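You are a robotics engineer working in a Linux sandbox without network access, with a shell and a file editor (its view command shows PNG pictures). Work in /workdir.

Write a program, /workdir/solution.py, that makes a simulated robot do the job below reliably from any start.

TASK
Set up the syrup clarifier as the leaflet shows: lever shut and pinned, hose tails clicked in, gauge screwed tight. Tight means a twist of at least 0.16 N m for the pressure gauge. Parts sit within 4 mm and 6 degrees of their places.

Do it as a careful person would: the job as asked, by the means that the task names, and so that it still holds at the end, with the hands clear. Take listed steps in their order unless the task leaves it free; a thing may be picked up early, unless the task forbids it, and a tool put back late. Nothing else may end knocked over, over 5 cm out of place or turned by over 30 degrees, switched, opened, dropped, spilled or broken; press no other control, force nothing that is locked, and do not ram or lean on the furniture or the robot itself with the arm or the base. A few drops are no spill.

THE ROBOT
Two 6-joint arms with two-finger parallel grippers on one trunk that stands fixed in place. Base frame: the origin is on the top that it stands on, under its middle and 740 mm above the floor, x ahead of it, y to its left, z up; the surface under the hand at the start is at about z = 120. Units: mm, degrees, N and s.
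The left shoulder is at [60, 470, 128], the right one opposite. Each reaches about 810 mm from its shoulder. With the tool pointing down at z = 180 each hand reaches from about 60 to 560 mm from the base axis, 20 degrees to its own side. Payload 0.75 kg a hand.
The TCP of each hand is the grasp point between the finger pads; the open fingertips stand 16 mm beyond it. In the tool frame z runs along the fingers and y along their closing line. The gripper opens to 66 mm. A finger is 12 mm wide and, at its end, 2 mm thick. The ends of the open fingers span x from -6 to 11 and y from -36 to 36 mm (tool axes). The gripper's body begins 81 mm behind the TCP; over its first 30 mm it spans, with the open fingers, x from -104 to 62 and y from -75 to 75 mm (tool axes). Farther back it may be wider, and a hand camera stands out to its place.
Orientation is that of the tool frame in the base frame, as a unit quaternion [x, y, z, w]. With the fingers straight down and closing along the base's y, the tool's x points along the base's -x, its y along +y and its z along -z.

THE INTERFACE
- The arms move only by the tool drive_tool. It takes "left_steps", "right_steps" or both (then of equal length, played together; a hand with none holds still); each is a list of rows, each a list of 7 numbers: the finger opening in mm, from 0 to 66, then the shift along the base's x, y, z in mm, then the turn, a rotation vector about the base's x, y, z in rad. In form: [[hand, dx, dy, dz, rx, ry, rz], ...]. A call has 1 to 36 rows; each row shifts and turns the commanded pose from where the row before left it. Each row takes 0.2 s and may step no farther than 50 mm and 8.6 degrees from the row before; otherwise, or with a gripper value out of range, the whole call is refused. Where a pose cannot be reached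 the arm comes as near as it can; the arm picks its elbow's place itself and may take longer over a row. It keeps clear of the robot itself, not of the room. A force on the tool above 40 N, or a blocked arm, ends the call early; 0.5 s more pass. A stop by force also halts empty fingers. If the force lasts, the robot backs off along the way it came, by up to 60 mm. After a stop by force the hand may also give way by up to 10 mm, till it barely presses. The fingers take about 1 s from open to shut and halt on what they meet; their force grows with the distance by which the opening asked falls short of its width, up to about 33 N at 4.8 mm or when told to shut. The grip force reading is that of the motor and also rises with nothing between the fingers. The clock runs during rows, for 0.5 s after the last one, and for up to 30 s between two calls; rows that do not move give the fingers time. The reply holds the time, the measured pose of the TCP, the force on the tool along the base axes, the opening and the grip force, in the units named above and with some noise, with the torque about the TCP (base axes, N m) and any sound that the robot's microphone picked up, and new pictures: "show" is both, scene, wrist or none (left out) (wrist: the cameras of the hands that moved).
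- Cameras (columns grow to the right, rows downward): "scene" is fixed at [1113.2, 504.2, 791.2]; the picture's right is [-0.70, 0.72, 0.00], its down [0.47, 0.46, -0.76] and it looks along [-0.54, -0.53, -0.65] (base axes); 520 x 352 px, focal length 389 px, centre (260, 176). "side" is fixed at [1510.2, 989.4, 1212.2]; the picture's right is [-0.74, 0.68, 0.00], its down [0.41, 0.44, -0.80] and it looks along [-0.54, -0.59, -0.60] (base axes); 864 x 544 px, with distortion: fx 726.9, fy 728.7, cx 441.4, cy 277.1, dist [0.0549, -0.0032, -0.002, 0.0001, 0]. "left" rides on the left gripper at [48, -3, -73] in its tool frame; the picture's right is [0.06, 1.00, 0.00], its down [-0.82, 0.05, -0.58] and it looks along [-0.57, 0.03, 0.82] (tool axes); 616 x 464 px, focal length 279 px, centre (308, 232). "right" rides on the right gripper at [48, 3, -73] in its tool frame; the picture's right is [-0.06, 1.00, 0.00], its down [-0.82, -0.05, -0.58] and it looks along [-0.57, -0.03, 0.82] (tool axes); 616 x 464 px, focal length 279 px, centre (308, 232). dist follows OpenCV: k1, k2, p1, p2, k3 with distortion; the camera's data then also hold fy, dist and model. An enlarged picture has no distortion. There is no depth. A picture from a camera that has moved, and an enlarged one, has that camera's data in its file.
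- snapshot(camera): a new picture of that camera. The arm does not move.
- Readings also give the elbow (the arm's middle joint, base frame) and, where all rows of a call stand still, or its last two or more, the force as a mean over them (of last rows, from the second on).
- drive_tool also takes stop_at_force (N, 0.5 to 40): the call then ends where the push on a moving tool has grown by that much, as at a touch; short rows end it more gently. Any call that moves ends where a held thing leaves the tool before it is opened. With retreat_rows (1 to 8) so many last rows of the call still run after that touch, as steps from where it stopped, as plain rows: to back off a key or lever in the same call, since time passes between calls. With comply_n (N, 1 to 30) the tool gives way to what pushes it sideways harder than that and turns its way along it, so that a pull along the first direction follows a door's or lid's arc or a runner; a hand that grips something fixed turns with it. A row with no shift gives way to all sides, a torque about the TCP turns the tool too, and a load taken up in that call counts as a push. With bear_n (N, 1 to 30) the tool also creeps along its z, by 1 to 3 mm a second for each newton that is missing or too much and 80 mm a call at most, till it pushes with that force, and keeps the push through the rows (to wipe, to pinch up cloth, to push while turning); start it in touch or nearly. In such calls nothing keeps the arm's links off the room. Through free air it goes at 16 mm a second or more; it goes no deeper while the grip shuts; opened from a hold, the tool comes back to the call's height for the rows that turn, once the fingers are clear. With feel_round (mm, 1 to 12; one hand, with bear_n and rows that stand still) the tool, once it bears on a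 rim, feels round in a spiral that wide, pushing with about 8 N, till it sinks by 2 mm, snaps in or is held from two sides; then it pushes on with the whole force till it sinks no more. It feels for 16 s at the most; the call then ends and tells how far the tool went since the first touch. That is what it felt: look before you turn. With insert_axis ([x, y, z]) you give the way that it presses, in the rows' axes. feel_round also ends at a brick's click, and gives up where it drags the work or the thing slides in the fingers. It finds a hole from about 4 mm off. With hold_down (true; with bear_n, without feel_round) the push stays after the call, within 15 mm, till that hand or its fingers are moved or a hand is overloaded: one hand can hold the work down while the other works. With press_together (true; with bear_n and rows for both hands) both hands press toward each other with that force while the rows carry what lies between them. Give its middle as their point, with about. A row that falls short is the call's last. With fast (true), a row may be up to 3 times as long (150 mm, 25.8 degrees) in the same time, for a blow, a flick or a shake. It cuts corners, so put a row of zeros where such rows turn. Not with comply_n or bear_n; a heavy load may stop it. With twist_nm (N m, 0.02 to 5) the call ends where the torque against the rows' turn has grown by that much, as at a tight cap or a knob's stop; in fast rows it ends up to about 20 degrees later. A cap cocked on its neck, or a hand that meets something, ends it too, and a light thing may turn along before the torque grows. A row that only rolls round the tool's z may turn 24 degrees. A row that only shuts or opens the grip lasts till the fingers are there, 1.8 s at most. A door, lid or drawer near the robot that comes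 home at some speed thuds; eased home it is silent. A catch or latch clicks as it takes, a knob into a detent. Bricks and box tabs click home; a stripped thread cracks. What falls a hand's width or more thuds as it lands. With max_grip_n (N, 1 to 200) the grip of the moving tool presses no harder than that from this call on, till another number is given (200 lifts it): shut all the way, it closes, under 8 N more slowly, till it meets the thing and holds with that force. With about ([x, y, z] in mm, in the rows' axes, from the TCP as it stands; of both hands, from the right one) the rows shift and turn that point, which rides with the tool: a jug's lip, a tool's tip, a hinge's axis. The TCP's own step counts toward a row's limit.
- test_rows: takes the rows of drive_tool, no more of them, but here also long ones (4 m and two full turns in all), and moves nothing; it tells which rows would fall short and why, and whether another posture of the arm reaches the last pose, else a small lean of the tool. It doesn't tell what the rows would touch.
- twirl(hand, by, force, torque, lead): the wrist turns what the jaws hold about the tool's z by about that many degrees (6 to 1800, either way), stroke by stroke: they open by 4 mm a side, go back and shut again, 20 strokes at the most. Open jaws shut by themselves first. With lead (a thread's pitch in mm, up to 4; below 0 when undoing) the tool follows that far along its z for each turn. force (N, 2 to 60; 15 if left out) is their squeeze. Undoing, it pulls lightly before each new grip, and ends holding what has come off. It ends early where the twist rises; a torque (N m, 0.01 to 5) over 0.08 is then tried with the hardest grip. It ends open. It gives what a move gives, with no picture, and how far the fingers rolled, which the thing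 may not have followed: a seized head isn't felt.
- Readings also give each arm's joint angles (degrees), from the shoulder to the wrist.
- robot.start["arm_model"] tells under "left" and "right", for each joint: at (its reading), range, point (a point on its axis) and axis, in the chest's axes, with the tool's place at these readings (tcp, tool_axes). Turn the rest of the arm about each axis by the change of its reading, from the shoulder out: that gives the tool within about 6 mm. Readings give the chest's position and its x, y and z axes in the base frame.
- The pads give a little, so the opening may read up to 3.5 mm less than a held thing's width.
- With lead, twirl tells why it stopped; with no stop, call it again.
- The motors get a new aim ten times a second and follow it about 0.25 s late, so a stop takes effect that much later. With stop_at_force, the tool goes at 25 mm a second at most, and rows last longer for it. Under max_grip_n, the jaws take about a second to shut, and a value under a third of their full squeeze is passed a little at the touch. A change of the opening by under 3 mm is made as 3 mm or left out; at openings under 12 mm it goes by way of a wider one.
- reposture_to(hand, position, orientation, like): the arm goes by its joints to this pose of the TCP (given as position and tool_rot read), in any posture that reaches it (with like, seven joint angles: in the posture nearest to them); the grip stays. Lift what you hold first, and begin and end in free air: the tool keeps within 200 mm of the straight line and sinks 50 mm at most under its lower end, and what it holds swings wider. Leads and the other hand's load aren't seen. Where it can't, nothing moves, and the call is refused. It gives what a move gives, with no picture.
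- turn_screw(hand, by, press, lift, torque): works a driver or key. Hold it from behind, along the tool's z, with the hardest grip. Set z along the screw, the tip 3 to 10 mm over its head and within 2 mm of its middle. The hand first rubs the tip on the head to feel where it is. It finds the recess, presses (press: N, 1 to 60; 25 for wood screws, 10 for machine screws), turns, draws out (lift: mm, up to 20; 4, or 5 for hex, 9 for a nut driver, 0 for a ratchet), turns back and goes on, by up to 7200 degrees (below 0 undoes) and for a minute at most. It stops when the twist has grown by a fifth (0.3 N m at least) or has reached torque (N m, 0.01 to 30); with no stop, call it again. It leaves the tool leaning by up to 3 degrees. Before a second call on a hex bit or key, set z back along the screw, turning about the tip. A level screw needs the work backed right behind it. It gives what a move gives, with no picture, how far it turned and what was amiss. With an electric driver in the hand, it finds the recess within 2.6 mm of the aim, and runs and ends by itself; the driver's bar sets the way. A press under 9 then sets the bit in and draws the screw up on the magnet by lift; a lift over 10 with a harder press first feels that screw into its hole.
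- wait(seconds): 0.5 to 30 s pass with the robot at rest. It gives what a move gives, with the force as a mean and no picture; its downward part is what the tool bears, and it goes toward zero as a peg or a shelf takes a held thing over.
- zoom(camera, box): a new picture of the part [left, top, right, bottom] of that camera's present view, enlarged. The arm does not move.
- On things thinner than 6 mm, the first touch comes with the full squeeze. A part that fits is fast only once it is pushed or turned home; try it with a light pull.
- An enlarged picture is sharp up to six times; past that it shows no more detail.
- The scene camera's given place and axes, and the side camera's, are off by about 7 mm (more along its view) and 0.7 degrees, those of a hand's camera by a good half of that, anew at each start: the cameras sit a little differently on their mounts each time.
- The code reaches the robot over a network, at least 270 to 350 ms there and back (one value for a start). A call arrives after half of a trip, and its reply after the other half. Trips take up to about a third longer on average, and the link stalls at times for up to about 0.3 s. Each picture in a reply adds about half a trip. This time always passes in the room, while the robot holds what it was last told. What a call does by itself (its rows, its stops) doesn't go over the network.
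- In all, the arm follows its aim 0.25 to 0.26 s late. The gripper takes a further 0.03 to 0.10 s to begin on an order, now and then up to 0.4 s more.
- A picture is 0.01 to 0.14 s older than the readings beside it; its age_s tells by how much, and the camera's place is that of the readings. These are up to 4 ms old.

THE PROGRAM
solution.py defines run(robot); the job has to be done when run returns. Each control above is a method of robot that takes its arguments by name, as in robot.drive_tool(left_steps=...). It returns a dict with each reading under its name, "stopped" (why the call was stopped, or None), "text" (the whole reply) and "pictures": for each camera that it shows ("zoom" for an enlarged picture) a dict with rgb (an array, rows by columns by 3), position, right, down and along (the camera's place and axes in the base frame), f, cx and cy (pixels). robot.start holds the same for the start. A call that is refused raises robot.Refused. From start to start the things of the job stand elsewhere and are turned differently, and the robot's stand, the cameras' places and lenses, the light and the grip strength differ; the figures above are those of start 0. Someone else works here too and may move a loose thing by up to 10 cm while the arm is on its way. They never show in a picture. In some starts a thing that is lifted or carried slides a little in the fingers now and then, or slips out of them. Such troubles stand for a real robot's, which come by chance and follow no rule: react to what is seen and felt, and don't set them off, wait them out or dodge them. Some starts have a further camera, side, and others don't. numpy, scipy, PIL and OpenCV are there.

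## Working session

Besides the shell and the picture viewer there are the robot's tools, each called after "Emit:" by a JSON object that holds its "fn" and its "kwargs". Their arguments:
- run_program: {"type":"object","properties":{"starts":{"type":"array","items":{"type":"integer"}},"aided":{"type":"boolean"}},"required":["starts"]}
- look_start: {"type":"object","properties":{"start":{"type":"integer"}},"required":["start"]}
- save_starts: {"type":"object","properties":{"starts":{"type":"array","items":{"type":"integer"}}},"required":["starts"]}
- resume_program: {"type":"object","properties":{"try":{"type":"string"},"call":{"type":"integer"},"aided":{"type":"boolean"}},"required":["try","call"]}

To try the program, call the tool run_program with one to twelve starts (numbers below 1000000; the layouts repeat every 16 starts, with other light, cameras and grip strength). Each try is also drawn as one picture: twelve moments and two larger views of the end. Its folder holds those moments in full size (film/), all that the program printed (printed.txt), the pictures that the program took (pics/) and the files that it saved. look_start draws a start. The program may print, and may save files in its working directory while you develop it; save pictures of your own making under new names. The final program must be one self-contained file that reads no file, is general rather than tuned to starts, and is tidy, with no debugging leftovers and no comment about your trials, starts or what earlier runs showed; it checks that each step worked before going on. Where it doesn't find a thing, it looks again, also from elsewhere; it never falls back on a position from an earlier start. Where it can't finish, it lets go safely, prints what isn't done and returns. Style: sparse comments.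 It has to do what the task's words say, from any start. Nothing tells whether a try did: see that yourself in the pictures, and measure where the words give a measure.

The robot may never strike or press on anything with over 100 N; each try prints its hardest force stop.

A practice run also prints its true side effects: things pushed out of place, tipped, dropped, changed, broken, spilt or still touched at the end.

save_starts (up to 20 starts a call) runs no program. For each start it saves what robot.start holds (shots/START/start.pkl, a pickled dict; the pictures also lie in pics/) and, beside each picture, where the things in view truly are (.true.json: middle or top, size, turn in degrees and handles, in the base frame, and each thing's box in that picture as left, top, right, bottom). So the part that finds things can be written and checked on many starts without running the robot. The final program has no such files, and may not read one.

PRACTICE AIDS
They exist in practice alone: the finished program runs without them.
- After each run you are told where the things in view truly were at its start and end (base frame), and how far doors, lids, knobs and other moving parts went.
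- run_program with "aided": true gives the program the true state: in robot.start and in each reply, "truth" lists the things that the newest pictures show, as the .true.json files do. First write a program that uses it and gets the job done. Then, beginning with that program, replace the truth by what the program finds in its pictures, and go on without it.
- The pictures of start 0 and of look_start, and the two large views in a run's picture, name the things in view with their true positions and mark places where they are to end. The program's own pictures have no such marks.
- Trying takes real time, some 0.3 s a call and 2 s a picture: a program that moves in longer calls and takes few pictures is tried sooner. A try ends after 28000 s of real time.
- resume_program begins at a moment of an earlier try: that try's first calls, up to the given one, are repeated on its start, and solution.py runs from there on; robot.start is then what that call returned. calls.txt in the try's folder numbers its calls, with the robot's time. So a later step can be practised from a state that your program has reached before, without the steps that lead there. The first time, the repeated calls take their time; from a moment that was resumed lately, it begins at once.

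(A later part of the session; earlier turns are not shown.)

```bash
cd /workdir; cat src/e_cell.py
```

```text
# ---------------------------------------------------------------- the robot and what it knows of the table

REGIONS = {'press': (340, 720, -240, 200), 'rack': (340, 720, -540, -140), 'tray': (320, 740, 140, 540)}
UPRIGHT = [rz(yaw) for yaw in range(0, 360, 4)]
PARKED = {'left': at(300, 480, 290) @ leaning(0, 5), 'right': at(300, -450, 290) @ leaning(0, 5)}


class Cell:
    def __init__(self, robot):
        self.robot, self.readings = robot, dict(robot.start)
        self.calibration = Calibration(robot.start)
        self.scene = View('scene', robot.start['pictures']['scene'])
        self.left, self.right = Arm(self, 'left'), Arm(self, 'right')
        self.shapes = {}
        # Each part: its shape, what carries it (None for the table) and its pose there.
        self.parts = {'press': (PRESS, 'press', at()), 'rack': (RACK, 'rack', at()), 'tray': (TRAY, 'tray', at()),
                      'lever': (LEVER, 'press', at(*PIVOT) @ rz(LEVER_OPEN)), 'gauge': (GAUGE, 'tray', TRAY_SEATS['gauge'])}
        self.parts.update({c: (TAILS[c], 'tray', TRAY_SEATS[c]) for c in SOCKETS})
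        self.parts.update({f'{kind} {i}': (PLATES[kind], 'rack', rack_slot(i)) for i, kind in enumerate(RACKED)})

    def call(self, tool, **arguments):
        reply = getattr(self.robot, tool)(**arguments)
        self.readings.update(reply)
        return reply

    def drive(self, ways, **options):
        """Plays joint waypoints for one arm or both. Gives why it was stopped, if it was."""
        count = max(map(len, ways.values()))
        for first in range(0, count, 36):
            span = range(first, min(count, first + 36))
            rows = {arm.side + '_steps': [arm.row(way[min(i, len(way) - 1)]) for i in span] for arm, way in ways.items()}
            stopped = self.call('drive_tool', **rows, **options)['stopped']
            if stopped:
                for arm in ways:
                    arm.halt()
                return stopped
        return None

    def grip(self, openings, **options):
        for arm, opening in openings.items():
            arm.opening = float(opening)
        self.call('drive_tool', **{arm.side + '_steps': [[arm.opening, 0, 0, 0, 0, 0, 0]] * 2 for arm in openings}, **options)

    def relax(self, *arms):
        """Takes the command back to where the arms are, so that they press on nothing."""
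        ways = {arm: np.linspace(arm.aim + arm.trim, arm.joints, 4)[1:] for arm in arms}
        for arm in arms:
            arm.trim = np.zeros(6)
        self.drive(ways)

    def frame(self, name):
        if name in SHOULDERS:
            return getattr(self, name).pose
        return at() if name is None else flat(*self.calibration[name])

    def where(self, name):
        _, carrier, T = self.parts[name]
        return self.frame(carrier) @ T

    def put(self, name, carrier, T=None):
        T = self.where(name) if T is None else T
        self.parts[name] = (self.parts[name][0], carrier, inv(self.frame(carrier)) @ T)

    def hand(self, width):
        key = 2 * round(width / 2)
        if key not in self.shapes:
            self.shapes[key] = hand_shape(key)
        return self.shapes[key]

    def whole(self, carrier):
        """One shape for a large thing with all that it carries."""
        on = [(shape, T) for shape, c, T in self.parts.values() if c == carrier]
        key = (carrier, b''.join(T.tobytes() for _, T in on))
        if key not in self.shapes:
            self.shapes[key] = Shape([p for shape, T in on for p in moved(T, shape.pieces)])
        return self.shapes[key]

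    def things(self, *but):
        return [(shape, self.where(name)) for name, (shape, carrier, _) in self.parts.items()
                if name not in but and carrier not in but]

    def obstacles(self, arm, *but):
        other = self.right if arm is self.left else self.left
        return self.things(arm.side, *but) + [(self.hand(other.width), other.pose)]

    def room(self, arm, T, obstacles, width=None, limit=25.0):
        gap = clearance(self.hand(arm.opening if width is None else width), T, obstacles, limit)
        for shape, carrier, U in self.parts.values():
            if carrier == arm.side:
                gap = clearance(shape, T @ U, obstacles, gap)
        return clearance(FOREARM_SHAPE, forearm(arm.side, inverse(arm.side, T)), obstacles, gap)

    # -------- moving

    def travel(self, arm, T, opening=None):
        """Goes to the pose by the lowest way that keeps clear of everything."""
        obstacles, start, goal = self.obstacles(arm), arm.aim, inverse(arm.side, T)
        arm.opening = arm.opening if opening is None else float(opening)
        up = np.array([0, -1.0, 0, 0, 0, 0])
        ends = [self.room(arm, forward(arm.side, q), obstacles, limit=40) for q in (start, goal)]
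        best = (-np.inf, None)
        for a, b in sorted(itertools.product((0, 6, 13, 22), repeat=2), key=sum):
            way = arm.sweep([start] + [q + k * up for q, k in ((start, a), (goal, b)) if k] + [goal])
            spare = np.inf
            for i, q in enumerate(way):
                wanted = min(30, ends[0] + 4 * i - 1, ends[1] + 4 * (len(way) - 2 - i) - 1)
                spare = min(spare, self.room(arm, forward(arm.side, q), obstacles, limit=30) - wanted)
                if spare < best[0]:
                    break
            if spare > best[0]:
                best = spare, way
            if spare >= 0:
                break
        arm.trim = np.zeros(6)
        stopped = self.drive({arm: best[1]})
        if stopped:
            raise Trouble(f'the {arm.side} arm was stopped on its way: {stopped}')

    def park(self, arm):
        if norm(untwist(inv(arm.pose) @ PARKED[arm.side])) > 40:
            self.travel(arm, PARKED[arm.side])

    # -------- looking

    def picture(self, camera, target=None, radius=None):
        """A new view, enlarged to a ball of that radius round the target if one is given."""
        arm = getattr(self, camera) if camera in SHOULDERS else None
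        zoom = 1
        if target is not None:
            view = self.scene if arm is None else View(camera, self.robot.start['pictures'][camera])
            view.pose = self.calibration.camera(view, self.calibration.x) if arm is None else self.eye(arm, arm.pose)
            zoom = min(6.0, view.size[1] * norm(target - view.pose[:3, 3]) / view.f / (2 * radius))
        if zoom > 1.2:
            half = view.size / zoom / 2
            u = np.clip(view.project(target), half, view.size - half)
            view = View(camera, self.call('zoom', camera=camera, box=np.r_[u - half, u + half].tolist())['pictures']['zoom'])
        else:
            view = View(camera, self.call('snapshot', camera=camera)['pictures'][camera])
        view.pose = self.calibration.camera(view, self.calibration.x)
        view.hands = [(self.hand(a.width), a.pose) for a in (self.left, self.right) if a is not arm]
        if arm:
            view.hands.append((Shape(self.hand(arm.width).pieces[5:], 20), self.calibration.tool(view, self.calibration.x)))
        return view

    def eye(self, arm, T):
        return T @ self.calibration.mounts[arm.side] @ twist(self.calibration[arm.side + ' camera'])

    def replace(self, view):
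        """Brings a view's pose up to date with the calibration."""
        view.pose = self.calibration.camera(view, self.calibration.x)
        if view.camera in SHOULDERS:
            view.hands[-1] = (view.hands[-1][0], self.calibration.tool(view, self.calibration.x))
        return view

    def observe(self, view, name):
        """Finds a large thing near its known place, and learns from that. Gives whether it was there."""
        shape, T, others = self.whole(name), self.frame(name), self.things(name)
        spread = 4 * self.calibration.spread(self.replace(view), name)
        doubt = np.sqrt(spread.diagonal()[:3].max()) * view.f / norm(T[:3, 3] - view.pose[:3, 3])
        for wide in (doubt > 6, True):
            wider = spread + spread_of(4, 4, 0, 0, 0, 1.5) * wide
            U = align(shape, T, view, wider, others, reach=int(np.clip(1.5 * doubt, 24, 50))) if wide else T
            U, information, share = fit(shape, U, [view], wider, others)
            trace('observe', name, view.camera, wide, share, untwist(inv(T) @ U))
            if share > 0.5 and self.calibration.update(view, name, inv(view.pose) @ U, information):
                self.replace(view)
                return True
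        return False

    def find(self, name):
        """Looks for a large thing all over its part of the table."""
        x0, x1, y0, y1 = REGIONS[name]
        view = self.picture('scene', np.array([(x0 + x1) / 2, (y0 + y1) / 2, 60]), 250)
        for score, T in search(self.whole(name), view, REGIONS[name], UPRIGHT, count=2):
            self.calibration.loosen(name, 6, 3, T)
            trace('find', name, score, self.calibration[name])
            if self.observe(view, name):
                return True
        return False

    def outlooks(self, arm, target, distance, tilts=(10, 25, 40, 55), turns=(-40, -20, 0, 20, 40), rolls=(0, 70, -70, 150, -150),
                 above=13):
        """Tool poses from which the hand's camera has the target so many degrees above its middle."""
        for tilt, aside, roll in itertools.product(tilts, turns, rolls):
            T = leaning(arm.radial(target) + aside, tilt, roll)
            T = at(*(target - apply(self.eye(arm, T), rx(above)[:3, 2] * distance))) @ T
            if strain(arm.side, T) < 1:
                yield T

    def watch(self, arm, points, distance, direction, avoid=(), gap=25, above=16):
        """Brings the hand's camera to where it sees the points, as nearly along the direction as it can."""
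        points, direction = np.array(points, float), np.array(direction, float) / norm(direction)
        target, obstacles = points.mean(0), self.obstacles(arm) + list(avoid)
        poses = list(self.outlooks(arm, target, distance, range(-10, 61, 10), range(-75, 76, 15), (0, 50, -50), above))

        def merit(T):
            sight = target - self.eye(arm, T)[:3, 3]
            return sight @ direction / norm(sight) - 0.1 * strain(arm.side, T) - 0.0003 * abs(inverse(arm.side, T)[5])

        def hidden(T):
            eye = self.eye(arm, T)[:3, 3]
            return np.mean(np.any([s.hides(apply(inv(U), eye), apply(inv(U), points), 0) for s, U in obstacles], 0))

        fair = (T for T in sorted(poses, key=merit, reverse=True) if self.room(arm, T, obstacles, limit=gap) >= gap)
        options = list(itertools.islice(fair, 12))
        if not options:
            raise Trouble(f'the {arm.side} hand finds no place to look from')
        self.travel(arm, max(options, key=lambda T: merit(T) - hidden(T)), None if arm.load else 66)

    def refit(self, name, views, spread, wide=False, radii=(8, 6, 4, 3, 2.5)):
        """Finds a part near its known pose. Gives the share of its edges that were met."""
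        shape, T, others = self.parts[name][0], self.where(name), self.things(name)
        starts = [T, align(shape, T, views[0], spread, others)] if wide else [T]
        U, _, share = max((fit(shape, S, views, spread, others, radii) for S in starts), key=lambda f: f[2])
        trace('refit', name, share, untwist(inv(T) @ U))
        if share > 0.4:
            self.put(name, self.parts[name][1], U)
        return share

    def study(self, arm, name, target, count, taken):
        """Looks at a large thing from postures unlike those taken so far."""
        obstacles = self.obstacles(arm)
        poses = [T for T in self.outlooks(arm, target, 250) if self.room(arm, T, obstacles, limit=50) >= 45]
        views = []
        for _ in range(count):
            if not poses:
                break
            novelty = lambda T: min(norm((inverse(arm.side, T) - q) * (2, 2, 1, 1, 1, 0.4)) for q in taken)
            first = lambda T: -abs(inverse(arm.side, T)[5]) - 30 * strain(arm.side, T)
            T = max(poses, key=novelty if taken else first)
            taken.append(inverse(arm.side, T))
            self.travel(arm, T)
            view = self.picture(arm.side)
            if self.observe(view, name):
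                views.append(view)
        return views

    def find_fingers(self, arm):
        view = self.picture(arm.side)
        view.hands = []
        shape, T = finger_ends(arm.width), self.calibration.tool(view, self.calibration.x)
        spread = self.calibration.spread(view, 'fingers')
        T = align(shape, T, view, spread, reach=40)
        T, information, share = fit(shape, T, [view], spread)
        trace('fingers', share, untwist(inv(arm.pose) @ T))
        return share > 0.4 and self.calibration.update(view, 'fingers', inv(view.pose) @ T, information * 0.1)

    def survey(self):
        for arm in (self.left, self.right):
            high = at(z=max(0, 330 - arm.pose[2, 3])) @ arm.pose
            self.drive({arm: arm.sweep([arm.aim, inverse(arm.side, high), inverse(arm.side, PARKED[arm.side])])})
            T = read_pose(self.readings, arm.side)
            self.call('reposture_to', hand=arm.side, position=T[:3, 3].tolist(),
                      orientation=Rotation.from_matrix(T[:3, :3]).as_quat().tolist())
            arm.halt()
            arm.command = T
            self.find_fingers(arm)
        for name in REGIONS:
            if not self.find(name):
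                raise Trouble(f'the {name} is not to be seen')
        view = self.picture('scene', np.array([260, 20, 110.0]), 360)
        stances = [rz(yaw) for yaw in range(50, 132, 2)]
        self.parts['leaflet'] = (LEAFLET, None, search(LEAFLET, view, (120, 360, -220, 240), stances, cell=3)[0][1])
        for arm, name, middle in ((self.right, 'rack', (0, 0, 90)), (self.left, 'tray', (-40, 0, 20))):
            taken = []
            self.study(arm, name, apply(self.frame(name), middle), 4, taken)
            self.study(arm, 'press', apply(self.frame('press'), (24, -12, 90)), 3, taken)
            self.park(arm)
        spread, others = spread_of(15, 15, 1, 0.3, 0.3, 2), self.things('leaflet')
        T = align(LEAFLET, self.where('leaflet'), self.replace(view), spread, others)
        T, _, share = fit(LEAFLET, T, [view], spread, others)
        trace('leaflet', share, untwist(T))
        self.put('leaflet', None, T)
```

```bash
cd /workdir; cat src/f_press.py src/g_handling.py src/h_plates.py src/z_trace.py dev/harness.py dev/truth.py
```

```text
# ---------------------------------------------------------------- bringing the press within reach

OUTLINES = {'press': [(-95, -100), (143, -100), (165, 40), (143, 75), (-95, 75)], 'rack': rectangle(-150, 150, -78.5, 78.5),
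            'tray': rectangle(-146, 38.6, -111, 111), 'leaflet': rectangle(-210, 210, -96.5, 96.5)}


def outline_of(name, T):
    return np.array(OUTLINES[name]) @ T[:2, :2].T + T[:2, 3]


def gaps(outline, others, places):
    """The least gap, seen from above, between the other convex outlines and this one at each place."""
    least = np.inf
    for other in others:
        sides = np.r_[np.roll(outline, 1, 0) - outline, other - np.roll(other, 1, 0)]
        axes = sides[:, ::-1] * (-1, 1) / norm(sides)[:, None]
        least = np.minimum(least, ((other @ axes.T).min(0) - (outline @ axes.T).max(0) - places @ axes.T).max(-1))
    return least


def press_at(x, y, yaw):
    return flat(x, y, yaw) @ inv(at(*PRESS_MIDDLE))


def place_of(T):
    return np.r_[apply(T, PRESS_MIDDLE)[:2], yaw_of(T)]


# Points of the press with the distance from a shoulder up to which the work there is easy, and a weight.
REACH_FOR_STACK = [('left', (200, -175), 545, 1), ('right', (70, 164), 490, 1.2), ('left', PORT, 660, 0.5), ('right', PORT, 540, 0.3)]
REACH_FOR_GAUGE = [('left', PORT, 640, 1), ('right', PORT, 525, 1)]

# Where the press can be pinched: the point, the direction of the closing line and the thickness.
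HANDLES = [*(((x, y, 103), 90, 7.4) for x in (24, 52, 80, 116) for y in (-58, 58)),
           *(((x, 0, 120), 90, 33) for x in (-74, -54)), *(((-16, y, 125), 0, 32) for y in (-56, -34, 34, 56)),
           ((138.5, 42, 110), 0, 7.5), ((118.3, -36, 126), 0, 48)]


def neighbours(cell):
    return [outline_of(name, cell.where(name)) for name in ('rack', 'tray', 'leaflet')]


def awkwardness(needs, places, yaw):
    return sum(weight * np.maximum(0, norm(places + apply(press_at(0, 0, yaw), (*point, 0))[:2] - SHOULDERS[side][:2]) - easy) ** 2
               for side, point, easy, weight in needs)


def best_place(cell, needs, yaws):
    now, others = place_of(cell.frame('press')), neighbours(cell)
    places = np.mgrid[370:600:3, -130:100:3].reshape(2, -1).T
    options = []
    for yaw in yaws:
        tight = np.maximum(0, 10 - gaps(outline_of('press', press_at(0, 0, yaw)), others, places))
        cost = awkwardness(needs, places, yaw) + 30 * tight ** 2 + 1.5 * norm(places - now[:2]) + 2 * abs(wrap(yaw - now[2]))
        options.append((cost.min(), *places[cost.argmin()], yaw))
    return np.array(min(options)[1:], float)


def press_way(cell, goal):
    """Places (x, y, yaw) some 8 mm apart that lead the press to the goal, clear of its neighbours."""
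    start, others, scale = place_of(cell.frame('press')), neighbours(cell), np.array([1, 1, 2.1])
    goal = np.r_[goal[:2], start[2] + wrap(goal[2] - start[2])]
    count = int(norm((goal - start) * scale) / 16) + 3

    def faults(x):
        way = np.vstack([start, x.reshape(-1, 3), goal])
        room = np.array([[gaps(outline_of('press', press_at(0, 0, p[2])), [o], p[:2]) for o in others] for p in way[1:-1]])
        return np.r_[(np.diff(way, axis=0) * scale).ravel(), 2 * np.maximum(0, 10 - room).ravel(), 0.5 * np.maximum(0, way[:, 0] - 550)]

    way = np.vstack([start, least_squares(faults, np.linspace(start, goal, count)[1:-1].ravel(), diff_step=1e-3, max_nfev=25).x.reshape(-1, 3), goal])
    length = np.r_[0, np.cumsum(norm(np.diff(way, axis=0) * scale))]
    marks = np.linspace(0, length[-1], int(length[-1] / 8) + 2)
    return np.stack([np.interp(marks, length, way[:, j]) for j in range(3)], 1)


def choose_handles(cell, way):
    """A hold for each hand, far apart, that lasts as far along the way as can be. Gives them and that length."""
    poses, press = [press_at(*p) for p in way[::2]], [(cell.whole('press'), at(z=0))]
    around, options = cell.things('press'), {}
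    for arm in (cell.left, cell.right):
        options[arm] = []
        for (point, closing, thick), tilt, cant, roll in itertools.product(HANDLES, range(-60, 61, 15), (0, -18, 18), (0, 180)):
            G = at(*point) @ leaning(closing + 90, tilt) @ rx(cant) @ rz(roll)
            strains = list(itertools.takewhile(lambda s: s < 0.9, (strain(arm.side, P @ G) for P in poses)))
            if strains and strain(arm.side, poses[0] @ G @ at(z=-40)) < 1 and min(
                    clearance(cell.hand(thick + 16), G @ at(z=z), press) for z in (0, -20)) > 2:
                clear = lambda k: cell.room(arm, poses[k] @ G, around, thick + 16) > 10
                last = len(list(itertools.takewhile(clear, range(len(strains)))))
                if last > 1 or last == len(poses):
                    options[arm].append((G, thick, last, np.mean(strains[:last]) + abs(cant) / 12))

    def merit(pair):
        (A, _, last_a, strain_a), (B, _, last_b, strain_b) = pair
        apart = norm(A[:2, 3] - B[:2, 3])
        return min(last_a, last_b, 9) + min(apart, 200) / 12 + min(0, apart - 135) / 5 - 1.5 * (strain_a + strain_b)

    for a, b in sorted(itertools.product(*options.values()), key=merit, reverse=True):
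        if min(clearance(cell.hand(a[1] + 16), a[0] @ at(z=z), [(cell.hand(b[1] + 16), b[0] @ at(z=z))]) for z in (0, -40)) > 15:
            return {cell.left: a[:2], cell.right: b[:2]}, min(len(way), 2 * min(a[2], b[2]))
    raise Trouble('the hands find no hold on the press')


def drag(cell, holds, way):
    """Both hands take some of the press's weight and slide it along the way."""
    for arm, (G, thick) in holds.items():
        cell.travel(arm, cell.frame('press') @ G @ at(z=-40), thick + 16)
    cell.drive({arm: arm.line(cell.frame('press') @ G) for arm, (G, _) in holds.items()})
    cell.grip({arm: 0 for arm in holds})
    trace('held', [(arm.width, thick) for arm, (_, thick) in holds.items()])
    held = {arm: inv(cell.frame('press')) @ arm.pose for arm in holds}

    def felt():
        (a, b), (c, d) = [G[:3, 3] for G in held.values()], [arm.pose[:3, 3] for arm in held]
        return flat(*(c + d)[:2] / 2, bearing(d - c) - bearing(b - a)) @ at(*-(a + b)[:2] / 2)

    if all(arm.width > thick - 4.5 for arm, (_, thick) in holds.items()):
        for places in [way[:1], *np.array_split(way[1:], len(way) // 3 + 1), way[-1:], way[-1:]]:
            ways = {arm: [inverse(arm.side, at(z=9) @ press_at(*p) @ G) for p in places for _ in range(2)] for arm, G in held.items()}
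            stopped = cell.drive(ways) if len(places) else None
            trace('drag', places[-1:], place_of(felt()), *[np.r_[arm.force, arm.aim[0] - arm.joints[0], arm.trim[0], arm.width] for arm in held])
            if stopped:
                break
            for arm in held:
                lag = arm.aim[0] - arm.joints[0]
                arm.trim[0] = np.clip(arm.trim[0] + 1.5 * lag, -4.5 - lag, 4.5 - lag)
    cell.relax(*holds)
    cell.calibration.loosen('press', 3, 2, felt())
    cell.grip({arm: thick + 16 for arm, (_, thick) in holds.items()})
    cell.drive({arm: arm.line(arm.pose @ at(z=-45)) for arm in holds})


def bring_press(cell, needs, yaws):
    goal = best_place(cell, needs, yaws)
    for _ in range(8):
        off = place_of(cell.frame('press')) - goal
        trace('press off', goal, off)
        if norm(off[:2]) < 12 and abs(wrap(off[2])) < 4.5:
            return
        way = press_way(cell, goal)
        holds, length = choose_handles(cell, way)
        drag(cell, holds, way[:length])
        for arm in holds:
            cell.park(arm)
        if not (cell.observe(cell.picture('scene', apply(cell.frame('press'), (24, -12, 70)), 170), 'press') or cell.find('press')):
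            raise Trouble('the press is not to be seen')
# ---------------------------------------------------------------- taking and letting go


def best_grip(cell, arm, name, grips, goals, opening, gap=2.5):
    """Of the grips (a cost and the tool's pose on the part), the easiest that has room here and at the goals."""
    X, obstacles = cell.where(name), cell.obstacles(arm, name)
    rated = [(max(strain(arm.side, T) for T in (X @ G, X @ G @ at(z=-40), *(Y @ G for Y in goals))), cost, G) for cost, G in grips]
    for effort, cost, G in sorted(rated, key=lambda r: r[0] + r[1]):
        poses = (X @ G, X @ G @ at(z=-20), *(Y @ G for Y in goals))
        if effort < 1 and all(cell.room(arm, T, obstacles, opening, gap) >= gap for T in poses):
            trace('grip', name, effort, cost, 180 - tilt_of(X @ G))
            return G
    raise Trouble(f'the {arm.side} hand finds no grip on the {name}')


def take(cell, arm, name, G, thick, **options):
    """From just short of the grip: moves in and shuts on the part."""
    T = cell.where(name) @ G
    arm.move(T, 7)
    arm.settle(T, within=1.5, tries=2)
    arm.grip(0, **options)
    trace('take', name, arm.width, thick, untwist(inv(T) @ arm.pose))
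    if not max(thick - 4, 0.4) < arm.width < thick + 5:
        let_go(cell, arm, thick + 14)
        raise Trouble(f'the fingers missed the {name}')
    off = untwist(inv(arm.pose) @ T) * (1, 0, 1, 0, 1, 0)
    cell.put(name, arm.side, arm.pose @ twist(off) @ inv(G))
    arm.load = name


def tool_for(cell, name, X):
    """The tool's pose that has the part in the hand at X."""
    return X @ inv(cell.parts[name][2])


def let_go(cell, arm, opening, carrier=None, X=None, back=45):
    if arm.load:
        cell.put(arm.load, carrier, X)
        arm.load = None
    arm.grip(opening)
    arm.trim = np.zeros(6)
    arm.move(arm.pose @ at(z=-back), 12)


# ---------------------------------------------------------------- the plates


def plate_grips(tab):
    spots = [(0, tab + 2, 11)] + [(0.35, y, -9) for y in (0, 15, 30) if y > tab + 22]
    return [(cost + abs(tilt - 35) / 100, at(0, y, z) @ leaning(-90, tilt) @ at(z=-13))
            for cost, y, z in spots for tilt in range(15, 61, 5)]


def stack_plate(cell, kind, filled):
    """Hangs the next plate of the kind in the press, where so many mm are filled."""
    arm, (half, tab, _) = cell.right, PLATE_KINDS[kind]
    names = [n for n, (_, carrier, _) in cell.parts.items() if n.startswith(kind) and carrier == 'rack']
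    name = names[-1 if kind == 'pad' else 0]
    hung = lambda x, z=0, y=0: cell.frame('press') @ at(x, y, PRESS_TOP + z)
    entry = min(filled + half + 22, (filled + 86.7) / 2 + 3)
    goals = [at(z=130) @ cell.where(name), hung(entry, 125, 40), hung(entry, 88), hung(entry, 30)]
    G = best_grip(cell, arm, name, plate_grips(tab), goals, 2 * half + 9, 1.5)
    cell.travel(arm, cell.where(name) @ G @ at(z=-50), 2 * half + 10)
    cell.calibration.loosen('rack', 0.5, 0.2)
    cell.observe(cell.picture('right'), 'rack')
    take(cell, arm, name, G, 2 * half)
    arm.move(at(z=132) @ arm.pose, 12)
    cell.travel(arm, tool_for(cell, name, hung(entry, 125, 40)))
    view = cell.picture('left')
    cell.observe(view, 'press')
    cell.refit(name, [view], spread_of(0.7, 4, 4, 5, 0.5, 0.5), wide=True)
    shot(name + 'a', view, cell.things())
    obstacles = cell.obstacles(arm)
    x = next((x for x in np.arange(filled + half, entry) if
              clearance(cell.hand(2 * half + 4), tool_for(cell, name, hung(x)), obstacles) > 0), entry)
    way = [hung(entry, 88), hung(entry, 4), hung(x, 4), hung(x, -1.5)]
    for X in way:
        stopped = arm.move(tool_for(cell, name, X), 8)
        trace('  plate', untwist(inv(X) @ cell.where(name)), arm.force, stopped)
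    let_go(cell, arm, 2 * half + 6, 'press', hung(x))
    pushed = 0
    for other, (shape, carrier, _) in sorted(cell.parts.items(), key=lambda item: item[1][2][0, 3]):
        if carrier == 'press' and shape in PLATES.values() and other != name:
            cell.put(other, 'press', hung(pushed + shape.high[0]))
            pushed += 2 * shape.high[0]
    trace('hung', name, x, filled + half)
    return name


def stack_plates(cell):
    P = cell.frame('press')
    avoid = [(Shape([box(-40, 130, -80, 200, 100, 420)], 20), P)]
    cell.watch(cell.left, apply(P, [(50, -50, 250), (50, 50, 250), (50, 0, 150), (0, 0, 135)]), 290, P[:3, :3] @ (-1, 0, -0.6), avoid)
    filled = 0
    for kind in STACK:
        stack_plate(cell, kind, filled)
        filled += 2 * PLATE_KINDS[kind][0]


def trace(*items):
    with np.printoptions(suppress=True, precision=2, linewidth=200):
        print(*(round(i, 2) if isinstance(i, float) else i for i in items))


def shot(name, view, items, k=1.5):
    im = cv2.resize(view.rgb, None, fx=k, fy=k, interpolation=cv2.INTER_CUBIC)
    for j, (m, T) in enumerate(items):
        i, u, n = view.outline(m, T, items[:j] + items[j + 1:])
        for a, b in zip(u, n):
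            a = (a + .5) * k - .5
            t = np.array([b[1], -b[0]]) * 0.8
            cv2.line(im, tuple(((a - t) * 16).astype(int)), tuple(((a + t) * 16).astype(int)), (255, 0, 255), 1, cv2.LINE_AA, 4)
    cv2.imwrite(name.replace(' ', '_') + '.png', im[..., ::-1])
import pickle, copy, traceback, time, os
import lib
from lib import *
class Spy:
    """Counts calls, logs them, and remembers the last truth."""
    def __init__(s,robot,n=0):
        s._r=robot; s.start=robot.start; s.Refused=robot.Refused; s.n=n; s.log=[]; s.cell=None; s.truth={}; s.verbose=False; s.pics=[]
    def __getattr__(s,name):
        f=getattr(s._r,name)
        def g(**k):
            r=f(**k); s.n+=1
            for t in r.get('truth',[]) or []: s.truth[t['name']]=t
            c=s.cell
            if r.get('stopped') or s.verbose: print('   call',s.n,name,{a:b for a,b in k.items() if 'steps' not in a},r['text'][:600].replace('\n',' | ') if s.verbose else r['stopped'])
            if c and 't' in r:
                s.log.append(dict(n=s.n,name=name,k={a:b for a,b in k.items() if 'steps' not in a},sides=[h for h in SHOULDERS if h+'_steps' in k],r={a:b for a,b in r.items() if a not in('pictures','truth')},
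                   **{h:dict(cmd=getattr(c,h).command.copy(),play=getattr(c,h).play.copy(),aim=getattr(c,h).aim.copy(),trim=getattr(c,h).trim.copy()) for h in SHOULDERS}))
            return r
        return g
def save(cell,name):
    r=cell.robot; sh=cell.shapes; cell.robot=None; cell.shapes={}
    pickle.dump((cell,r.n,r.start),open(f'ck_{name}.pkl','wb')); cell.robot=r; cell.shapes=sh
    print('CHECKPOINT',name,'call',r.n,'t',cell.readings['t'])
def begin(robot,path=None,cls=None):
    cls=cls or getattr(lib,'Job',Cell)
    if path:
        cell,n,start=pickle.load(open(path,'rb')); spy=Spy(robot,n); spy.start=start; cell.robot=spy; cell.__class__=cls
        for k,(sh,c,T) in cell.parts.items():
            new={'press':PRESS,'rack':RACK,'tray':TRAY,'lever':LEVER,'gauge':GAUGE,'leaflet':LEAFLET,'pin':PIN,'pan':getattr(lib,'PAN',None),**TAILS}.get(k) or PLATES[k.split()[0]]
            cell.parts[k]=(new,c,T)
    else:
        spy=Spy(robot); cell=cls(spy)
    spy.cell=cell
    old=cell.picture
    return cell
def finish(cell):
    pickle.dump(cell.robot.log,open('log.pkl','wb'))
def overlay(view,items,k=2,col=(255,0,255)):
    im=cv2.resize(view.rgb,None,fx=k,fy=k,interpolation=cv2.INTER_CUBIC)
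    for j,(m,T) in enumerate(items):
        i,u,n=view.outline(m,T,items[:j]+items[j+1:])
        for a,b in zip(u,n):
            a=(a+.5)*k-.5; t=np.array([b[1],-b[0]])*1.2
            cv2.line(im,tuple(((a-t)*16).astype(int)),tuple(((a+t)*16).astype(int)),col,1,cv2.LINE_AA,4)
    return im
def shot(name,view,items,k=1.5):
    cv2.imwrite(name+'.png',overlay(view,items,k)[...,::-1])
import sys,json,glob; sys.path.insert(0,'/workdir/dev')
from harness import *
from mont import mont
np.set_printoptions(suppress=True,precision=2,linewidth=200)
def truth(s):
    d={}
    for f in sorted(glob.glob(f'/workdir/shots/{s}/pics/*.true.json')):
        j=json.load(open(f)); j=j if isinstance(j,list) else j.get('things',j)
        for t in j: d.setdefault(t['name'],t)
    return d
def start(s): return pickle.load(open(f'/workdir/shots/{s}/start.pkl','rb'))
if __name__=='__main__':
    for s in range(16):
        d=truth(s); print(s,{k:(v['centre'],v.get('yaw')) for k,v in d.items() if 'clarifier' in k or 'tray' in k or 'stand' in k}); 
    print(sorted({k for s in range(16) for k in truth(s)}))
    print(truth(5)['clarifier leaflet'],truth(5)['lock pin'],truth(5)['syrup clarifier'])
def offline(s,cls=Cell):
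    L=pickle.load(open('/workdir/dev/layouts.pkl','rb'))[s]
    class R: pass
    R.start=start(s); c=cls(R)
    for k in REGIONS: c.calibration.loosen(k,0,0,L[k])
    c.parts['leaflet']=(LEAFLET,None,L['leaflet'])
    for a in (c.left,c.right):
        T=PARKED[a.side]; c.readings[a.side+'_position']=T[:3,3]; c.readings[a.side+'_tool_rot']=Rotation.from_matrix(T[:3,:3]).as_quat(); a.halt()
    return c
```

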